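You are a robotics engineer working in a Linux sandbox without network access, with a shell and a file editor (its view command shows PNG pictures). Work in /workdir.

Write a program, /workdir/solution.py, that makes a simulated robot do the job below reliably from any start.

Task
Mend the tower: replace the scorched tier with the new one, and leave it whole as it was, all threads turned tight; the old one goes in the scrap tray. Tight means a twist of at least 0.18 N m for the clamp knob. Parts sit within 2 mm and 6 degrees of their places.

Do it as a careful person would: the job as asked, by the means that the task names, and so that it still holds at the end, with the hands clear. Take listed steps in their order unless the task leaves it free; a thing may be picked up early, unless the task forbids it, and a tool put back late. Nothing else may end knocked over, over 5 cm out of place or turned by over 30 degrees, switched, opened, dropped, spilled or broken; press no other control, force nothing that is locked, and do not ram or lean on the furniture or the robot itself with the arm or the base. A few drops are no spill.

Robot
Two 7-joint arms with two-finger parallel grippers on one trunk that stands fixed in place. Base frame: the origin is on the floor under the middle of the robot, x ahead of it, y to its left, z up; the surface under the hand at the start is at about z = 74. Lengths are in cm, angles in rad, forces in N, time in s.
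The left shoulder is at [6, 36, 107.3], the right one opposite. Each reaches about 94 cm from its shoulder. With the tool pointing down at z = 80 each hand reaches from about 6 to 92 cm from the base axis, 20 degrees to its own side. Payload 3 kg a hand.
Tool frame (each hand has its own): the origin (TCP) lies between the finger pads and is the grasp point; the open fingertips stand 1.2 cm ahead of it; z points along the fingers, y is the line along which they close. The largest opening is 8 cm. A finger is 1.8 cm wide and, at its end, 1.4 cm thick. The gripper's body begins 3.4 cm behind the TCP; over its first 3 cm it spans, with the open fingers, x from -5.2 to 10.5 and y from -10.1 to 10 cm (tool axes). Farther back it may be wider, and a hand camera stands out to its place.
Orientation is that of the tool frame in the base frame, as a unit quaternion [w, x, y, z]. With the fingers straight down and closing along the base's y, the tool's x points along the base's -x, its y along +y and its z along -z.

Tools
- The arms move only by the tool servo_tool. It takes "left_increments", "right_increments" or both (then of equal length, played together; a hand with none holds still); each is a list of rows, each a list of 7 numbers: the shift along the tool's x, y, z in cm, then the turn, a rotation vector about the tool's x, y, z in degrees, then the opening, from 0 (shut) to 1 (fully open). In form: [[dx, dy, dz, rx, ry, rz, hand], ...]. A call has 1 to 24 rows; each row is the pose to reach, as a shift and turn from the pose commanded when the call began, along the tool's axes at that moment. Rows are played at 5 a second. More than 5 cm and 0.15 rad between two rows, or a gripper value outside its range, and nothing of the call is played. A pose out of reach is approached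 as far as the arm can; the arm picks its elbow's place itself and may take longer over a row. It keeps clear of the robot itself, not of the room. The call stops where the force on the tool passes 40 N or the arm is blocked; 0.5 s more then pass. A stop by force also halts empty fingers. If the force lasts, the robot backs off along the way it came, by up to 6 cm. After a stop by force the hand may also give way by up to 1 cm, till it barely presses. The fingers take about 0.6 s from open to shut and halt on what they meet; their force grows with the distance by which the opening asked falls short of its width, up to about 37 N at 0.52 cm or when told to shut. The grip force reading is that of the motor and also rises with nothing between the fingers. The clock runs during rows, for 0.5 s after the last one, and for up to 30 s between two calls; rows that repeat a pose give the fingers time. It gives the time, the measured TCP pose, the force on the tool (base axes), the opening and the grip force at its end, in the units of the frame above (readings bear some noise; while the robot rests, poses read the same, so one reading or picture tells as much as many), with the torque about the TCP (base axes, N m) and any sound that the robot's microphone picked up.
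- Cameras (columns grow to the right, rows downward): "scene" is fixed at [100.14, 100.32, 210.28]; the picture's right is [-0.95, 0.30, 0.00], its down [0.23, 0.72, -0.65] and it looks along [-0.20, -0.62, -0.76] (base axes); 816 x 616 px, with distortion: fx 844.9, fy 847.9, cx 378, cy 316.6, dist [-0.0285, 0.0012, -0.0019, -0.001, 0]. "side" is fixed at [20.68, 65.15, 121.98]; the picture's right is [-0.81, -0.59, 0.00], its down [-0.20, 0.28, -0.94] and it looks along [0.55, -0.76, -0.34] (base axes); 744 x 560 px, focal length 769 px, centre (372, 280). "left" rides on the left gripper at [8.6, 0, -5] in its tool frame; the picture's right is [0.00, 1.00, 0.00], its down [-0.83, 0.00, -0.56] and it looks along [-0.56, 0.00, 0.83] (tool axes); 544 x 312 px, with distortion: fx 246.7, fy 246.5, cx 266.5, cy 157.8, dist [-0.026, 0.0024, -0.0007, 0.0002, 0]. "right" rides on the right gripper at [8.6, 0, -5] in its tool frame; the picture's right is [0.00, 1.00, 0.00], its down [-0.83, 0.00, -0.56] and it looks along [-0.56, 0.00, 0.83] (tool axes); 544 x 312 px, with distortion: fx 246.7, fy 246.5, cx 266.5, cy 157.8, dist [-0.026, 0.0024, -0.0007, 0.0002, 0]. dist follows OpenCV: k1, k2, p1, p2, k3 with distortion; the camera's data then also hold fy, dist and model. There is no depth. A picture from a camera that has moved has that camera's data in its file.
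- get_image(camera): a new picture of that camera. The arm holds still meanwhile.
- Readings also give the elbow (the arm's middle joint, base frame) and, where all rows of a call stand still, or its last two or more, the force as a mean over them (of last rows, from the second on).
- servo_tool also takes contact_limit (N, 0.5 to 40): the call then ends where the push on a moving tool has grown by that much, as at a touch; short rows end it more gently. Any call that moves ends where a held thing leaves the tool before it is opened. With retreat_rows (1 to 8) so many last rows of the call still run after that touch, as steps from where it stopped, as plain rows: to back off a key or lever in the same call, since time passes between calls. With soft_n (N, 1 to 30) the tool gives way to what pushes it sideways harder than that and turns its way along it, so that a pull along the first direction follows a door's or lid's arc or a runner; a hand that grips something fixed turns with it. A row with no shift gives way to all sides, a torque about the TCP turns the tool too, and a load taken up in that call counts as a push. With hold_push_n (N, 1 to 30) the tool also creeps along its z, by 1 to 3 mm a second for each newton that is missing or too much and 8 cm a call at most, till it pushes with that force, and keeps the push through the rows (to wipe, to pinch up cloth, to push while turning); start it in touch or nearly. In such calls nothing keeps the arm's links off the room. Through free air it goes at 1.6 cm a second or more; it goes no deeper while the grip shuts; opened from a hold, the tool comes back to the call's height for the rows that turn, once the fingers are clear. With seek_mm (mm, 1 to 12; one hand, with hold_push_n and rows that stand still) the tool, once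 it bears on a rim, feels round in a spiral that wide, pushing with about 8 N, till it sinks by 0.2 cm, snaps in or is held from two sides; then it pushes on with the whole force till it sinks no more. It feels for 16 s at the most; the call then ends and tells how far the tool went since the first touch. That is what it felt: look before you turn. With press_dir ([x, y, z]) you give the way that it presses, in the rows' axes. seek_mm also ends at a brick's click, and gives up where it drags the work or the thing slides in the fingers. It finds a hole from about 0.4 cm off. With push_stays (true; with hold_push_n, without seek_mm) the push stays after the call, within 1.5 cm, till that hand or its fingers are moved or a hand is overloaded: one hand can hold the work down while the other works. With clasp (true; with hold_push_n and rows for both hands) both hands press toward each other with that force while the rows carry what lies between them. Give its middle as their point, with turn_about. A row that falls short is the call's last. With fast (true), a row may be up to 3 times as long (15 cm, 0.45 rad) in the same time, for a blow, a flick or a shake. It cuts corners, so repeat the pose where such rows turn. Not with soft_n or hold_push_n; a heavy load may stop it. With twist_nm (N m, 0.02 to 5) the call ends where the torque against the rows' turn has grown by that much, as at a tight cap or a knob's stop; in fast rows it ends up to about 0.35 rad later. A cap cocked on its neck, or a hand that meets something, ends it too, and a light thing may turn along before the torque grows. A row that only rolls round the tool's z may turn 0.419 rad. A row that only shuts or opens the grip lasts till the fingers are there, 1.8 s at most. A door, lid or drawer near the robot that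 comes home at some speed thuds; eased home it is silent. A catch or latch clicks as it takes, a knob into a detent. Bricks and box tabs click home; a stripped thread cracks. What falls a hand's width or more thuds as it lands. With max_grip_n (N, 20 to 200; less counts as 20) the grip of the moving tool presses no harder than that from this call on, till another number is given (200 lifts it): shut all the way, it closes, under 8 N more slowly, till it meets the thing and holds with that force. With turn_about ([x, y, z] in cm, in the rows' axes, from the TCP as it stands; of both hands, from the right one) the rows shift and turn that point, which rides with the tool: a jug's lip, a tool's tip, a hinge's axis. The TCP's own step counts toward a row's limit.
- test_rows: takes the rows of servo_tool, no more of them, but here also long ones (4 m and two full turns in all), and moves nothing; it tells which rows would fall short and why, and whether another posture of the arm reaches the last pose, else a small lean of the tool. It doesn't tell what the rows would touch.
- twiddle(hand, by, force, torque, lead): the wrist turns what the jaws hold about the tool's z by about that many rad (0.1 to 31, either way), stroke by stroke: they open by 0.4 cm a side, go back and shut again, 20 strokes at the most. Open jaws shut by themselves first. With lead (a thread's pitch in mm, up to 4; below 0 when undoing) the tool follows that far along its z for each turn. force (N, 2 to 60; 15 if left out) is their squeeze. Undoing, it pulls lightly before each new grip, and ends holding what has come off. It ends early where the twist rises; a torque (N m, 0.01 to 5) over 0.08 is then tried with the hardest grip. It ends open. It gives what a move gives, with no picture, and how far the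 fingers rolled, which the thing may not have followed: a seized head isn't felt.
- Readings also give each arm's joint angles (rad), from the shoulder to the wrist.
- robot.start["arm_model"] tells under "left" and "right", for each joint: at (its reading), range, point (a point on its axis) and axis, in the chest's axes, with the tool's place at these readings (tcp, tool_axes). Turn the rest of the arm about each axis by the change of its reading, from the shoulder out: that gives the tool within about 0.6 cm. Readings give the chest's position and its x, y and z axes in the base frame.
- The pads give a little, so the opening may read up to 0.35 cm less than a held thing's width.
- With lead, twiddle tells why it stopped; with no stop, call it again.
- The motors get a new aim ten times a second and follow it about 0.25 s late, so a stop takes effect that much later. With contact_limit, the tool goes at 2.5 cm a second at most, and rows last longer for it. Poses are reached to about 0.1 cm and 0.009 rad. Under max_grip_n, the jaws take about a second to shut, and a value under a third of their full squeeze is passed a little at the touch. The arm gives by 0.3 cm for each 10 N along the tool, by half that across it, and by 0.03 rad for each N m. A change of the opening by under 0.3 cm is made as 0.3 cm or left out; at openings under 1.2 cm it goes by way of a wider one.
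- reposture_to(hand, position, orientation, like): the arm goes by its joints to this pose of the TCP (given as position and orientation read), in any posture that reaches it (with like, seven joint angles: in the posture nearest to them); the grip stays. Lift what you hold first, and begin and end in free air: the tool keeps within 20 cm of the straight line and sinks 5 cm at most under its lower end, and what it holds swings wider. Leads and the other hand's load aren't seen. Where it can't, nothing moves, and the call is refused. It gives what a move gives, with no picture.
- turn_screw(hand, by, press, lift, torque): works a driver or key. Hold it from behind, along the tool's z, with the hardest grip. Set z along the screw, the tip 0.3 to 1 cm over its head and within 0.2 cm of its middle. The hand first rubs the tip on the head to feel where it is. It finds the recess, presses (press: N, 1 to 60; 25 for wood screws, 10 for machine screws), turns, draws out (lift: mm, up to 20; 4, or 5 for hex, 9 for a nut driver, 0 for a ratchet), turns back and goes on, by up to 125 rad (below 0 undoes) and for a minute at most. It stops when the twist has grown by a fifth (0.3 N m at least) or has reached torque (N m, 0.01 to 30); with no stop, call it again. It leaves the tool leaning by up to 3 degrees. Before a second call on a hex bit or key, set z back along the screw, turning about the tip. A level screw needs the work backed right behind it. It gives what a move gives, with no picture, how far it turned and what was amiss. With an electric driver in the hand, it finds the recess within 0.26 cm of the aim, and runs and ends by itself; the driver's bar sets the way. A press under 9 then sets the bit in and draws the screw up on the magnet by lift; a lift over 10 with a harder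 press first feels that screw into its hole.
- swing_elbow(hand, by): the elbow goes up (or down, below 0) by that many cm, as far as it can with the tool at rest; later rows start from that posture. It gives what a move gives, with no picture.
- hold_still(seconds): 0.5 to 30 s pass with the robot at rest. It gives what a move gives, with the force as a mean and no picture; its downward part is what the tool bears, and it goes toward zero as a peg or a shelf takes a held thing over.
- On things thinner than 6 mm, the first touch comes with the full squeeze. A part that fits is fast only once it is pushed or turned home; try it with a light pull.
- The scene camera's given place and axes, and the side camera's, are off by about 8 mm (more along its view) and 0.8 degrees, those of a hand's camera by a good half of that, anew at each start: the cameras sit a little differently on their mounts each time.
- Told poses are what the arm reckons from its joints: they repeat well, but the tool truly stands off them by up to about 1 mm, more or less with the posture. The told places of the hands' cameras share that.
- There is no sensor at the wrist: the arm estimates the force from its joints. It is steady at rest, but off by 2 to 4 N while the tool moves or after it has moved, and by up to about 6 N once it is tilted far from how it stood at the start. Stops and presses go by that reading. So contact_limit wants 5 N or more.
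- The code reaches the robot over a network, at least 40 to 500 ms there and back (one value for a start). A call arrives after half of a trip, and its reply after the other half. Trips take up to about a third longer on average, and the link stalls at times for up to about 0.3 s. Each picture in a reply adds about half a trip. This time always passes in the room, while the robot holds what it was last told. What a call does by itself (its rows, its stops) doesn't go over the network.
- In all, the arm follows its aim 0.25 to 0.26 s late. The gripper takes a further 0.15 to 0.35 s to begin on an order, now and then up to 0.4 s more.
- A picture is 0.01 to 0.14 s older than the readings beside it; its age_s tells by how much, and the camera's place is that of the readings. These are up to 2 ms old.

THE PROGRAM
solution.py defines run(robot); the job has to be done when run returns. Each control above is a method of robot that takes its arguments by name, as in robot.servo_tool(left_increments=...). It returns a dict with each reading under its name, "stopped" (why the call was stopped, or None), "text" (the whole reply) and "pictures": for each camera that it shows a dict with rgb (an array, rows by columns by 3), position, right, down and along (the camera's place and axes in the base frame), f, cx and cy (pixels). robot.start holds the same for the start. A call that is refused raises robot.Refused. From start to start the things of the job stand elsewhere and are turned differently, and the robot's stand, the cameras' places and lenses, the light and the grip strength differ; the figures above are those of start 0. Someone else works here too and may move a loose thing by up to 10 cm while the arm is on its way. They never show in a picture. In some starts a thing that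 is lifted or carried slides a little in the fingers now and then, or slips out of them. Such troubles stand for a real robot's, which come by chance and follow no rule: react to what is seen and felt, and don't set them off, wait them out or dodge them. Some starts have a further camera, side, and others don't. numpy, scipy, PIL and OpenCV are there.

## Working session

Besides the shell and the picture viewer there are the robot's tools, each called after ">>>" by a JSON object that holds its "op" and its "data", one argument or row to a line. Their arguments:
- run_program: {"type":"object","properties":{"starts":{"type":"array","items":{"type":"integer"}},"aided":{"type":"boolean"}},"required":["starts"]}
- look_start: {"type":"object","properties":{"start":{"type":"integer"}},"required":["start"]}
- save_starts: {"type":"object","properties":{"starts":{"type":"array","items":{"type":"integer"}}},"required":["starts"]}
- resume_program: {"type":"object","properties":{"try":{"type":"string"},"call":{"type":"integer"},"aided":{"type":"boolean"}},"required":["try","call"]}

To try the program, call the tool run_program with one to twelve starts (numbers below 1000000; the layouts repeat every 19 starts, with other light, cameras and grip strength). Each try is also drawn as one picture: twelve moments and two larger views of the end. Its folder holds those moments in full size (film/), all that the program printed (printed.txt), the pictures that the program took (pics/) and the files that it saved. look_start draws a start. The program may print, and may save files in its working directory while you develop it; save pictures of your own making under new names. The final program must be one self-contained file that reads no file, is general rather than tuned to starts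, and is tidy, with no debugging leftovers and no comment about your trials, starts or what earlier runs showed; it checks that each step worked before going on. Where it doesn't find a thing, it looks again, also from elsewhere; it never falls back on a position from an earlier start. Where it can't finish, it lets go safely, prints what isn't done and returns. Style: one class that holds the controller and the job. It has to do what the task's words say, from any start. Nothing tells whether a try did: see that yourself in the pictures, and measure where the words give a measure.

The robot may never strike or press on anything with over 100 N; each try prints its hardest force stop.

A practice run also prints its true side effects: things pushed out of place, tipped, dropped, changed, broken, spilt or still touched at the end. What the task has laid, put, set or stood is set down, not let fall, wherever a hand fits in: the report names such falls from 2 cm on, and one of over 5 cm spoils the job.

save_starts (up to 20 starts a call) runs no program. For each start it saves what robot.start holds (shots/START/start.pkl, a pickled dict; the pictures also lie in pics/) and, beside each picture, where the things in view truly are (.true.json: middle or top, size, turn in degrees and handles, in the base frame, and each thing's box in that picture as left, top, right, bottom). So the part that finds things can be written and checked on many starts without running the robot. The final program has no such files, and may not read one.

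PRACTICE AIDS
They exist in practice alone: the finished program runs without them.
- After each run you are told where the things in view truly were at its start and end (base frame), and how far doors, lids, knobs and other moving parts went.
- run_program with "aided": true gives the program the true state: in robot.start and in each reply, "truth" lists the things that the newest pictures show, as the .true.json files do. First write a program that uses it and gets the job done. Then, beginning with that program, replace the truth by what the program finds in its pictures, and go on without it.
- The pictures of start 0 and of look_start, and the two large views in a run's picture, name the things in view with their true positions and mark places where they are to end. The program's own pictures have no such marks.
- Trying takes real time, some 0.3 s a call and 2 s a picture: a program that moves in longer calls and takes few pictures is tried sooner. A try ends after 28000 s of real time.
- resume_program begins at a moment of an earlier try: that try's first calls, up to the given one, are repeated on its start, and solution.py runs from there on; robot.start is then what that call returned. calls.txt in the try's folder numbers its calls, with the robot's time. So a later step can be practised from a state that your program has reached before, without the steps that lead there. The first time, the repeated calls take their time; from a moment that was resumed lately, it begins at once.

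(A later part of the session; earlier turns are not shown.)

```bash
        """Bring the open fingers round the part at that level of the pile."""
        parts = pile.parts[level:]

        def aim():
            face = heading + (0 if parts == ("knob",) else wrap(yaw_of(pile.pose) - heading, 90))
            return grasp_stances(parts, grasp, pile.seat(level)[None, :3, 3], np.array([face]))[0, 0]

        self.make_room(hand)
        self.set_grip(hand, 8.0)
        if hand.doubt > 0.1:
            self.calibrate(hand, pile)
        self.inspect(hand, pile, aim())
        self.travel(hand, self.entry(hand, aim()))
        if not self.reachable(hand, [aim(), shifted(aim(), up=TABLE + ROD_TIP + 1.3 - pile.seat(level)[2, 3] if level else 3)]):
            self.shunned.append((hand, aim()))
            raise Mishap(f"the {hand.name} hand cannot reach the {parts[0]} part that way")
        hand.inside, before = True, pile.pose
        self.follow(hand, [shifted(aim(), 4.5)], pace=2.5)
        self.look(hand)
        self.check_still(pile, before, 0.7)
        self.settle(hand, aim(), contact_limit=12)

    def pick(self, hand, pile, level, grasp, heading):
        """Take the parts from that level up, and lift them clear."""
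        parts, screwed = pile.parts[level:], pile.parts[level] == "knob" and level > 0
        if screwed:
            heading = middle_heading(hand, pile.pose[:3, 3]) - STROKE / 2
        self.close_in(hand, pile, level, grasp, heading)
        if screwed:
            self.unscrew(hand)
        self.set_grip(hand, width_of(parts) - 0.75)
        if abs(hand.opening - width_of(parts)) > 0.3:
            raise Mishap(f"the fingers did not close on the {parts[0]} part")
        seat = pile.seat(level)
        if screwed:
            seat[2, 3] = hand.stance[2] - grasp[1]
        square = frame(seat[:3, 3], (yaw_of(seat) + wrap(hand.stance[3] - yaw_of(seat), 90)) * UP)
        hand.hold = np.linalg.inv(pose_of(hand.stance)) @ square
        hand.hold[1, 3] = 0.0
        hand.load, hand.grasp, pile.parts, pile.error = parts, grasp, pile.parts[:level], 0.15
        if not level:
            self.piles.remove(pile)
        self.back_off(hand)
        self.look(hand)

    def placing(self, hand, point, heading):
        """The stance that stands the load upright at the point."""
        stance = np.r_[0, 0, 0, heading, np.degrees(np.arctan2(-hand.hold[2, 2], hand.hold[0, 2]))]
        stance[:3] = point - pose_of(stance)[:3, :3] @ hand.hold[:3, 3]
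        return stance

    def gap(self, hand, level):
        """How far the load's underside is above this level."""
        return apply(hand.pose, hand.hold[:3, 3])[2] - level

    def lower(self, hand, level):
        """Let the load down till it touches, a little past this level at most; gives the gap that is left."""
        for _ in range(2):
            before = self.gap(hand, level)
            self.follow(hand, [shifted(hand.stance, up=-before - 0.12)], pace=0.5, contact_limit=7)
            if self.gap(hand, level) < 0.15:
                break
        return self.gap(hand, level)

    def release(self, hand):
        parts, hand.load = hand.load, None
        self.set_grip(hand, width_of(parts) + 1.3)
        self.back_off(hand)
        return parts

    def set_down(self, hand, tray, point, heading):
        """Stand the load on the table, or in the tray."""
        if tray:
            self.inspect(hand, tray, self.placing(hand, point, heading))
            point = apply(tray.pose, 0.4 * UP)
        hover, poses = point + (4.0 if tray else 2.5) * UP, [pile.pose for pile in self.piles]
        self.travel(hand, self.placing(hand, hover, heading))
        self.look(hand)
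        for pile, before in zip(self.piles, poses):
            self.check_still(pile, before, 0.8 if pile is tray else 2.5)
        hand.inside = True
        self.follow(hand, [self.placing(hand, hover, heading), self.placing(hand, point + UP, heading)], pace=1.2)
        if self.lower(hand, point[2]) > 0.45:
            self.shunned.append((hand, hand.stance))
            raise Mishap(f"something is in the way of the {hand.load[0]} part")
        pose = frame(point, yaw_of(hand.pose @ hand.hold) * UP)
        self.piles.append(Pile(self.release(hand), pose, 0.3))
        self.look(hand)

    def thread_on(self, hand, tower, heading):
        """Slide the load down the rod onto its seat."""
        knob = hand.load == ("knob",)

        def aim(height):
            face = heading + (0 if knob else wrap(yaw_of(tower.pose) - heading, 90))
            return self.placing(hand, apply(tower.pose, height * UP), face)

        level = height_of(tower.parts) + THREAD * knob
        self.inspect(hand, tower, aim(level))
        before = tower.pose
        self.travel(hand, aim(ROD_TIP + 2.0))
        self.look(hand)
        self.check_still(tower, before, 0.5)
        if not self.reachable(hand, [aim(level)]):
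            self.shunned.append((hand, aim(level)))
            raise Mishap(f"the {hand.name} hand cannot reach the seat that way")
        hand.inside = True
        self.settle(hand, aim(ROD_TIP + 0.5))
        for _ in range(6):
            gap = self.lower(hand, TABLE + level)
            if gap < 0.25:
                break
            if gap < 0.8 and not knob:
                self.nest(hand)
            else:
                self.feel_in(hand, 4.0 if gap > ROD_TIP - level - 0.9 else 2.5)
        else:
            raise Mishap(f"the {hand.load[0]} part does not go down the rod")
        tower.parts, tower.error = tower.parts + hand.load, 0.2
        self.release(hand)
        self.look(hand)

    def feel_in(self, hand, width):
        """Press down lightly and feel round for the hole."""
        self.play(hand, [[0, 0, 0, 0, 0, 0, hand.grip]] * 2, hold_push_n=8, seek_mm=width,
                  press_dir=(-hand.pose[2, :3]).tolist())

    def nest(self, hand):
        """Turn the load to and fro about the rod, so that it drops over the boss below it."""
        bottom = apply(hand.pose, hand.hold[:3, 3]) - 0.15 * UP
        self.follow(hand, [self.placing(hand, bottom, hand.stance[3] + turn) for turn in (5, -5, 0)], contact_limit=15)

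    def stroke(self, hand, way, squeeze):
        """Turn the knob by one stroke of the wrist, clockwise for way 1, and go back with open fingers."""
        turns, hand.grip = np.linspace(0, way * STROKE, 12), 0.48
        rows = [[0, 0, PITCH * turn / 360, 0, 0, turn, (width_of(("knob",)) - squeeze) / 8] for turn in turns]
        if self.play(hand, rows + [[*rows[-1][:5], turn, hand.grip] for turn in turns[::-1]]):
            raise Mishap("the hand was stopped as it turned the knob")

    def unscrew(self, hand):
        """Undo the knob till a light pull lifts it."""
        self.set_grip(hand, 3.85)
        for count in range(1, 17):
            self.stroke(hand, -1, 0.55)
            if count * STROKE / 360 * PITCH > THREAD:
                self.set_grip(hand, 2.2)
                stance, force = hand.stance, hand.force[2]
                if not self.follow(hand, [shifted(stance, up=0.7)], pace=0.1, contact_limit=7) and hand.force[2] > force - 8:
                    return
                self.follow(hand, [stance])
                self.set_grip(hand, 3.85)
        raise Mishap("the knob does not come off")

    def knob_gap(self, hand, tower):
        """How high the knob stands over the lid."""
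        found = self.shows(hand.view, tower.parts, tower.pose, self.scene(tower))
        if not found:
            tower.parts = tower.parts[:-1]
            self.missing.append(("knob",))
            raise Mishap("the knob is not on the rod")
        return found.pose[2, 3] - tower.seat(len(tower.parts) - 1)[2, 3]

    def tighten(self, tower):
        """Run the knob down its thread and turn it tight."""
        parts, level = ("knob",), len(tower.parts) - 1
        ways = list(product(self.hands, grasps_for(parts, True)))
        hand, grasp = ways[self.site(parts, ways, tower, level).costs.min(1).argmin()]
        heading = middle_heading(hand, tower.pose[:3, 3])
        self.make_room(hand)
        self.inspect(hand, tower, np.r_[tower.seat(level + 1)[:3, 3], heading + STROKE / 2, 90])
        gap = np.clip(self.knob_gap(hand, tower), 0, THREAD)
        self.close_in(hand, tower, level, (90, grasp[1] + gap), heading + STROKE / 2)
        self.set_grip(hand, 3.85)
        for _ in range(int(gap / PITCH * 360 / STROKE)):
            self.stroke(hand, 1, 0.25)
        self.follow(hand, [np.r_[hand.stance[:3], hand.stance[3] - 50, 90]])
        stops = 0
        for _ in range(5):
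            reply = self.robot.twiddle(hand=hand.name, by=8.0, force=20, torque=0.27, lead=10 * PITCH)
            stops = stops + 1 if "twist" in self.note(reply) else 0
            if stops == 2:
                break
        hand.grip = hand.opening / 8
        self.back_off(hand)
        self.inspect(hand, tower, np.r_[tower.seat(level + 1)[:3, 3], hand.stance[3], 90])
        if stops < 2 or self.knob_gap(hand, tower) > 0.2:
            raise Mishap("the knob is not tight yet")
        self.tight = True

    # The job

    def scrapped(self):
        tray, tier = self.pile_with("tray"), self.pile_with("scorched")
        if not tray or not tier or tier.parts != ("scorched",):
            return False
        return (np.abs(apply(np.linalg.inv(tray.pose), tier.pose[:3, 3])[:2]) < (5.0, 3.5)).all()

    def deliver(self, hand):
        """Bring what the hand holds to where it belongs, or to a spot on the way there."""
        parts, ways = hand.load, self.ways(hand.load)
        point = apply(hand.pose, hand.hold[:3, 3])
        middle = middle_heading(hand, point, hand.grasp[0])
        source = SimpleNamespace(point=point, headings=hand.stance[3:4],
                                 costs=np.array([[0 if way[0] is hand and way[1] == hand.grasp else np.inf] for way in ways]),
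                                 windings=np.full((len(ways), 1), wrap(hand.stance[3] - middle) + wrap(middle - 180)))
        _, _, goal, point, heading = self.plan(parts, ways, source, None, *self.errand(parts))
        if goal and goal.parts[0] == "foot":
            self.thread_on(hand, goal, heading)
        else:
            self.set_down(hand, goal, point, heading)

    def fetch(self, name):
        """Pick up this part with all that stands on it."""
        pile = self.pile_with(name)
        level = pile.parts.index(name)
        parts, ways = pile.parts[level:], self.ways(pile.parts[level:])
        (hand, grasp), heading, *_ = self.plan(parts, ways, self.site(parts, ways, pile, level), pile, *self.errand(parts))
        self.pick(hand, pile, level, grasp, heading)

    def step(self):
        """Do the next thing that the job needs; False when nothing is left."""
        for hand in self.hands:
            self.back_off(hand)
        if self.missing:
            self.survey()
        tower = self.pile_with("foot")
        if hand := next((hand for hand in self.hands if hand.load), None):
            self.deliver(hand)
        elif "scorched" in tower.parts:
            self.fetch("knob" if "knob" in tower.parts else tower.parts[min(2, len(tower.parts) - 1)])
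        elif not self.scrapped():
            self.fetch("scorched")
        elif tower.parts != MENDED:
            self.fetch(MENDED[len(tower.parts)])
        elif not self.tight:
            self.tighten(tower)
        else:
            return False
        return True

    def work(self):
        mishaps = 0
        for _ in range(70):
            try:
                if not self.step():
                    break
            except (Mishap, self.robot.Refused) as mishap:
                print(f"Trying anew: {mishap}.")
                mishaps += 1
                if mishaps > 16:
                    break
        for hand in self.hands:
            self.park(hand)
        print("Done." if self.tight else "Not done.")


def run(robot):
    Mender(robot).work()
EOF
cat > build.sh <<'EOF'
#!/bin/bash
# ./build.sh [dev]
cd /workdir
cat src/a_geom.py src/b_eye.py src/c_plan.py src/d_job.py > core.py
cp core.py solution.py
if [ "$1" = dev ]; then cat devtail.py >> solution.py; fi
python3 -m py_compile solution.py && wc -l solution.py
EOF
chmod +x build.sh
cat > devtail.py <<'EOF'


# ---- development only ----
import os as _os, pickle as _pk, time as _tm, traceback as _tb, sys as _sys
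np.set_printoptions(precision=2, suppress=True, linewidth=200)
RESUME = None
NAMES = {"foot": "tower foot", "new": "new tier", "socket": "socket tier", "charger": "charger tier", "lid": "tower lid",
         "knob": "clamp knob", "scorched": "scorched tier", "tray": "scrap tray", "leaflet": "tower leaflet"}


class Tap:
    def __init__(self, robot, out):
        self.r, self.out, self.Refused, self.start = robot, out, robot.Refused, robot.start
        self.truth, self.t, self.n, self.np = {}, robot.start.get("time", 0), 0, 0
        self.take(robot.start)

    def log(self, *a):
        print("%5.0f" % self.t, *a, file=self.out, flush=True)

    def take(self, rep):
        self.t = rep.get("time", self.t)
        for t in rep.get("truth") or []:
            if "centre" in t:
                old = self.truth.get(t["name"])
                if old and t["name"] in NAMES.values() and t["name"] not in getattr(self, "held", ()) and np.linalg.norm(np.subtract(old["centre"], t["centre"])) > 1.5:
                    self.log("   TRUTH", t["name"], old["centre"], "->", t["centre"], t["yaw"], t["tilt"], "hands", rep.get("left_position"), rep.get("right_position"))
                self.truth[t["name"]] = t
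        return rep

    def __getattr__(self, name):
        if name == "held":
            raise AttributeError
        def call(**kw):
            rep = self.take(getattr(self.r, name)(**kw))
            self.n += 1
            h = "left" if "left_increments" in kw or "left" in (kw.get("hand"), kw.get("camera")) else "right"
            if name == "test_rows":
                if "short by" in rep["text"] or self.n < 8:
                    self.log("   test", rep["text"][:260])
            elif name != "get_image":
                opts = {k: v for k, v in kw.items() if "incre" not in k and k != "press_dir"}
                self.log("   #%d" % self.n, name[:5], h[0], len(kw.get(h + "_increments", [])), opts or "", rep[h + "_position"], "F", rep[h + "_ft_force"], "T%.2f" % rep[h + "_torque"][2], "o", rep[h + "_opening"],
                         "q", np.round(rep[h + "_joint angles"], 1)[2:].tolist(), (rep["stopped"] or "")[-70:], rep.get("fingers rolled", ""))
            return rep
        return call


class Dev(Mender):
    def err(self, parts, pose):
        t = self.robot.truth.get(NAMES[parts[0]])
        if not t:
            return "%s %s y%.0f" % (parts[0], pose[:3, 3], yaw_of(pose))
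        c = apply(pose, model_of(parts[:1]).centre)
        return "%s %s y%.0f" % (parts[0][:4], c - t["centre"], wrap(yaw_of(pose) - t["yaw"], 90)) + (" tilt%d" % t["tilt"] if t["tilt"] > 1 else "")

    def view(self, hand, reply=None):
        reply = reply or self.robot.get_image(camera=hand.name)
        v = super().view(hand, reply)
        self.robot.np += 1
        if SAVE:
            p = reply["pictures"][hand.name]
            _pk.dump(dict(p, mount=hand.mount, doubt=hand.doubt, tool=hand.pose, opening=hand.opening, load=hand.load, hold=getattr(hand, "hold", None),
                          piles=[vars(p) for p in self.piles], missing=list(self.missing), truth=dict(self.robot.truth)), open("v%03d.pkl" % self.robot.np, "wb"))
        return v

    def look(self, hand):
        try:
            self.fits = []
            seen = super().look(hand)
            return seen
        finally:
            self.robot.log("  look v%03d" % self.robot.np, hand.stance.round(), "|", "; ".join(self.fits))

    def refresh(self, view, pile):
        before = pile.pose
        f = fit([view], model_of(pile.parts), pile.pose, self.scene(pile))
        ok = super().refresh(view, pile)
        if f.count >= 15 and pile.parts[0] != "leaflet":
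            self.fits.append("%s n%d s%.2f e%.2f%s" % (self.err(pile.parts, pile.pose), f.count, f.support, f.error, "" if pile.pose is before else "*"))
        return ok

    def check_hold(self, hand, view):
        bare = SimpleNamespace(**{**vars(view), "blinds": view.blinds[:2]})
        f = fit([bare], model_of(hand.load), hand.pose @ hand.hold, self.scene(), HELD, hand.pose[:3, :3], 0.7)
        d, old = np.linalg.inv(hand.hold) @ np.linalg.inv(hand.pose) @ f.pose, hand.hold
        w = f.pose @ np.linalg.inv(hand.pose @ hand.hold)
        super().check_hold(hand, view)
        self.fits.append("HOLD n%d s%.2f d%s r%s%s %s" % (f.count, f.support, (np.linalg.inv(hand.pose) @ f.pose - old)[:3, 3], (Rotation.from_matrix(w[:3, :3]).as_rotvec(degrees=True) @ hand.pose[:3, :3]).round(1),
                                                     "" if hand.hold is old else " SLID", self.err(hand.load, hand.pose @ hand.hold)))

    def identify(self, views):
        super().identify(views)
        self.robot.log(" identify", [self.err(p.parts, p.pose) + " e%.1f" % p.error for p in self.piles], "missing", self.missing)

    def calibrate(self, hand, pile):
        super().calibrate(hand, pile)
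        self.robot.log(" calibrated", hand.mount[:3, 3], Rotation.from_matrix(hand.mount[:3, :3]).as_rotvec(degrees=True), self.err(pile.parts, pile.pose))

    def plan(self, parts, *a):
        r = super().plan(parts, *a)
        self.robot.log(" plan", parts, r[0][0].name, r[0][1], "from %.0f" % wrap(r[1]), "to", r[2].parts[0] if r[2] else "spot", r[3][:2], "%.0f" % wrap(r[4]))
        return r

    def play(self, hand, rows, **limits):
        self.robot.held = [NAMES[n] for n in hand.load or ()]
        return super().play(hand, rows, **limits)

    def lower(self, hand, level):
        g = super().lower(hand, level)
        self.robot.log("  lowered gap %.2f" % g, self.err(hand.load, hand.pose @ hand.hold))
        return g

    def knob_gap(self, hand, tower):
        g = super().knob_gap(hand, tower)
        self.robot.log("  knob gap %.2f" % g, self.robot.truth.get("clamp knob", {}).get("centre"))
        return g

    def step(self):
        if SAVE:
            _pk.dump({k: v for k, v in vars(self).items() if k not in ("robot", "views")} | {"hands": self.hands}, open("s%03d.pkl" % self.robot.n, "wb")) if False else None
        self.robot.log("STEP call", self.robot.n, [(p.parts[0], len(p.parts)) for p in self.piles], "cpu %.0f real %.0f" % (_tm.process_time(), _tm.time() - self.t0))
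        try:
            return super().step()
        except Mishap as m:
            self.robot.log("MISHAP", m)
            raise


SAVE = True


def run(robot):
    tap = Tap(robot, open("log.txt", "w"))
    m = Dev(tap)
    m.t0 = _tm.time()
    try:
        m.work()
    except Exception:
        tap.log(_tb.format_exc())
        print(_tb.format_exc()[-1200:])
    print("robot %.0f s, real %.0f s, calls %d" % (tap.t, _tm.time() - m.t0, tap.n))
    return m
EOF
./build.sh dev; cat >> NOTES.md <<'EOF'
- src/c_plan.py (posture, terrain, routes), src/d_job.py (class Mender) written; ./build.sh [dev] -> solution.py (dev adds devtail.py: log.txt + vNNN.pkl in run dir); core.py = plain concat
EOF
```

```text
1406 solution.py
```

```bash
cd /workdir && ls && cat build.sh && wc -l src/* devtail.py && cat src/a_geom.py
```

```text
__pycache__
build.sh
colstat.py
core.py
devtail.py
dims.py
dump.py
handgrid.py
layouts.py
lib.py
mont.py
ortho.py
pics
reach.py
runs
shots
solution.py
src
start0
t1.py
t2.py
t3.py
t4.py
v
vis.py
#!/bin/bash
# ./build.sh [dev]
cd /workdir
cat src/a_geom.py src/b_eye.py src/c_plan.py src/d_job.py > core.py
cp core.py solution.py
if [ "$1" = dev ]; then cat devtail.py >> solution.py; fi
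python3 -m py_compile solution.py && wc -l solution.py
  219 src/a_geom.py
  177 src/b_eye.py
  185 src/c_plan.py
  683 src/d_job.py
  142 devtail.py
 1406 total
"""Mend the socket tower: swap the scorched tier for the new one and clamp the tower again.

Lengths are in cm. A hand's stance is (x, y, z, heading, pitch), the angles in degrees: the
fingers point along the heading, pitched down from level, and close along a level line.
"""
from functools import lru_cache
from itertools import product
from types import SimpleNamespace

import cv2
import numpy as np
from scipy import ndimage
from scipy.spatial import ConvexHull
from scipy.spatial.transform import Rotation

TABLE = 74.0
UP = np.array([0.0, 0.0, 1.0])
GRID = np.stack(np.meshgrid(np.arange(36.0, 96), np.arange(-42.0, 40), TABLE, indexing="ij"), -1)[:, :, 0]

# How far each part raises the one that sits on it.
RISE = {"foot": 2.0, "scorched": 3.6, "new": 3.6, "socket": 3.6, "charger": 2.4, "lid": 1.3,
        "knob": 2.4, "tray": 2.4, "leaflet": 26.5}
MENDED = ("foot", "new", "socket", "charger", "lid", "knob")
ROD_TIP = 14.0
THREAD = 0.6
BOSS = 0.5

MAT, ORANGE, BLUE, GREY, DARK, WHITE, GOLD, BLACK, RED, BURNT, PRINT, UNKNOWN = range(12)


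def frame(position=(0, 0, 0), turn=(0, 0, 0)):
    """A 4 x 4 pose from a position and a rotation vector in degrees."""
    pose = np.eye(4)
    pose[:3, :3] = Rotation.from_rotvec(turn, degrees=True).as_matrix()
    pose[:3, 3] = position
    return pose


def apply(pose, points):
    return points @ pose[:3, :3].T + pose[:3, 3]


def unit(vectors):
    return vectors / np.maximum(np.linalg.norm(vectors, axis=-1, keepdims=True), 1e-9)


def height_of(parts):
    return sum(RISE[name] for name in parts)


def outline(half, radius, z=0.0):
    """The corners of a level, rounded rectangle."""
    angles = (np.arange(4)[:, None] + np.linspace(0, 1, 5)) * np.pi / 2
    centres = np.array([[1, 1], [-1, 1], [-1, -1], [1, -1]]) * (np.asarray(half) - radius)
    xy = centres[:, None] + radius * np.stack([np.cos(angles), np.sin(angles)], -1)
    return np.c_[xy.reshape(-1, 2), np.full(20, z)]


def prism(half, radius, low, high, chamfer=0.0):
    return np.r_[outline(half, radius, low), outline(half, radius, high - chamfer),
                 outline(np.asarray(half) - chamfer, radius - chamfer, high)]


def box(xs, ys, zs):
    return np.array(list(product(xs, ys, zs)), float)


def shapes_of(name):
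    """A part's convex solids (corners, paint) and flat marks (pose, half size, radius, paint)."""
    rise = RISE[name]
    if name == "tray":
        return [(np.r_[outline((6.8, 5.3), 0.7), outline((7.5, 6.0), 1.4, rise)], RED)], []
    if name == "leaflet":
        sheet = np.r_[box((0, 0.3), (-21, 21), [0]), box((14.2, 14.5), (-21, 21), [rise])]
        return [(sheet, PRINT), (box((0.3, 19.3), (-21, 21), (0, 0.1)), UNKNOWN)], []
    if name == "knob":
        return [(prism(0.92, 0.92, 0, 1.25), WHITE), (prism(1.48, 1.48, 1.25, rise, 0.2), WHITE)], []
    if name == "lid":
        return [(prism(2.7, 0.7, 0, rise, 0.27), DARK)], [(frame(rise * UP), 0.55, 0.55, BLACK)]
    boss = (prism(1.91, 0.4, rise, rise + BOSS, 0.1), DARK)
    if name == "foot":
        return [(prism(6.0, 1.95, 0, 1.5, 0.3), DARK), (prism(2.7, 0.7, 1.5, rise, 0.1), DARK), boss,
                (prism(0.3, 0.3, rise, ROD_TIP), UNKNOWN)], []
    top = frame((rise + BOSS) * UP)
    marks = [(top, 0.52, 0.52, BLACK)]
    for quarter in range(4):
        side = frame(turn=90 * quarter * UP)
        face = side @ frame((2.7, 0, 0), (0, 90, 0))
        marks.append((side @ top @ frame((1.19, 0, 0)), 0.23, 0.23, GOLD))
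        if name == "charger":
            marks += [(face @ frame((-1.08, y, 0)), (0.23, 0.6), 0.05, BLUE) for y in (-0.89, 0.89)]
        else:
            marks.append((face @ frame((-1.72, 0, 0)), (1.37, 1.65), 0.5, BURNT if name == "scorched" else WHITE))
    paint = {"socket": BLUE, "charger": GREY}.get(name, ORANGE)
    return [(prism(2.7, 0.7, 0, rise, 0.1), paint), boss], marks


def spread(start, end, spacing):
    """Points spread evenly along a line, none at its ends."""
    count = max(1, round(np.linalg.norm(end - start) / spacing))
    return start + (np.arange(count)[:, None] + 0.5) / count * (end - start)


def make_model(solids, marks=()):
    """What the eye needs of a shape: its faces' planes, points on its edges and on its skin."""
    model = SimpleNamespace(solids=[], marks=[], pieces=[corners for corners, _ in solids])
    model.corners = np.vstack(model.pieces)
    edges, triangles, normals, owners = [], [], [], []

    for corners, paint in solids:
        hull = ConvexHull(corners)
        centre = (corners.min(0) + corners.max(0)) / 2
        model.solids.append((np.unique(hull.equations.round(5), axis=0), paint, centre,
                             np.linalg.norm(corners - centre, axis=1).max()))
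        for i, (simplex, neighbours) in enumerate(zip(hull.simplices, hull.neighbors)):
            triangles.append(corners[simplex])
            normals.append(hull.equations[i, :3])
            owners.append(shaded(paint, hull.equations[i, 2]))
            for k, j in enumerate(neighbours):
                if j > i and hull.equations[i, :3] @ hull.equations[j, :3] < 0.999:
                    start, end = corners[np.delete(simplex, k)]
                    edges += [np.r_[point, unit(end - start), hull.equations[[i, j], :3].ravel()]
                              for point in spread(start, end, 0.35)]
    for pose, half, radius, paint in marks:
        core, rim = np.r_[np.broadcast_to(half, 2) - radius, 0], outline(half, radius)[np.arange(20) % 5 % 2 == 0]
        model.marks.append((np.linalg.inv(pose), core[:2], radius, paint))
        for start, end in zip(rim, np.roll(rim, 1, 0)):
            for point in spread(start, end, 0.35) if np.linalg.norm(end - start) > 1e-6 else ():
                inner = np.clip(point, -core, core)
                edges.append(np.r_[apply(pose, inner + radius * unit(point - inner)),
                                   pose[:3, :3] @ unit(end - start), pose[:3, 2], -pose[:3, 2]])
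    model.edges = np.array(edges)

    rng, triangles = np.random.default_rng(0), np.array(triangles)
    area = np.linalg.norm(np.cross(*(triangles[:, 1:] - triangles[:, :1]).transpose(1, 0, 2)), axis=1)
    picks = rng.choice(len(area), 1200, p=area / area.sum())
    points = np.einsum("nk,nkd->nd", rng.dirichlet(np.ones(3), len(picks)), triangles[picks])
    normals, paints = np.array(normals)[picks], paint_marks(model, points, np.array(owners)[picks])
    bare = paints != UNKNOWN
    for planes, *_ in model.solids:
        bare &= ((points + 0.05 * normals) @ planes[:, :3].T + planes[:, 3]).max(1) > 0
    model.skin = points[bare], normals[bare], paints[bare]
    model.centre = (model.corners.min(0) + model.corners.max(0)) / 2
    model.radius = np.linalg.norm(model.corners - model.centre, axis=1).max()
    return model


def shaded(paint, upward):
    """The steep faces of dark parts look black."""
    return np.where((paint == DARK) & (np.abs(upward) < 0.5), BLACK, paint)


def paint_marks(model, points, paints):
    for inverse, core, radius, paint in model.marks:
        local = apply(inverse, points)
        outside = np.linalg.norm(np.maximum(np.abs(local[:, :2]) - core, 0), axis=1)
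        paints = np.where((np.abs(local[:, 2]) < 0.02) & (outside < radius), paint, paints)
    return paints


@lru_cache(maxsize=None)
def model_of(parts):
    """The model of these parts, stacked from the bottom up."""
    solids, marks, level = [], [], 0.0
    for name in parts:
        own_solids, own_marks = shapes_of(name)
        solids += [(corners + level * UP, paint) for corners, paint in own_solids]
        marks += [(frame(level * UP) @ pose, *rest) for pose, *rest in own_marks]
        level += RISE[name]
    return make_model(solids, marks)


@lru_cache(maxsize=None)
def finger_model():
    """The finger on the tool's +y side, with its pad at y = 0."""
    shank = np.r_[box((-1.1, 1.1), (0.5, 1.6), [-0.3]), box((-1.2, 1.2), (0.6, 2.9), [-3.4])]
    return make_model([(box((-1.0, 1.0), (0.0, 1.55), (-0.8, 1.3)), UNKNOWN), (shank, UNKNOWN)])


def cast(scene, origin, rays):
    """How far each ray goes among the (model, pose) pairs, and the paint that it meets."""
    depths, paints = np.full(len(rays), np.inf), np.full(len(rays), MAT)
    for model, pose in scene:
        start, ways = apply(np.linalg.inv(pose), origin), rays @ pose[:3, :3]
        met = np.zeros(len(rays), bool)
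        for planes, paint, centre, radius in model.solids:
            near = np.flatnonzero(np.linalg.norm(np.cross(ways, centre - start), axis=1) < radius)
            slope = ways[near] @ planes[:, :3].T + 1e-12
            reach = -(planes[:, :3] @ start + planes[:, 3]) / slope
            entries = np.where(slope < 0, reach, -np.inf)
            enter, leave = entries.max(1), np.where(slope > 0, reach, np.inf).min(1)
            hit = (enter > 0) & (enter < leave) & (enter < depths[near])
            depths[near[hit]], met[near[hit]] = enter[hit], True
            paints[near[hit]] = shaded(paint, planes[entries[hit].argmax(1), 2])
        paints[met] = paint_marks(model, start + ways[met] * depths[met, None], paints[met])
    return depths, paints


def project(view, points):
    """Pixels of points in the base frame; far outside the picture for those behind the lens."""
    local = (points - view.pose[:3, 3]) @ view.pose[:3, :3]
    depth = np.maximum(local[..., 2], 1e-3)
    x, y = np.clip(local[..., 0] / depth, -2, 2), np.clip(local[..., 1] / depth, -2, 2)
    k1, k2, p1, p2, k3 = view.dist
    r = x * x + y * y
    gain = 1 + r * (k1 + r * (k2 + r * k3))
    return view.centre + view.focal * np.stack([x * gain + 2 * p1 * x * y + p2 * (r + 2 * x * x),
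                                                y * gain + 2 * p2 * x * y + p1 * (r + 2 * y * y)], -1)


def rays_through(view, pixels):
    flat = cv2.undistortPoints(((pixels - view.centre) / view.focal)[:, None], np.eye(3), view.dist)
    return unit(np.c_[flat[:, 0], np.ones(len(flat))]) @ view.pose[:3, :3].T


def sample(image, pixels):
    """The image at these pixels, a two-dimensional array of them."""
    return cv2.remap(image, pixels.astype(np.float32), None, cv2.INTER_LINEAR,
                     borderMode=cv2.BORDER_REPLICATE)
```

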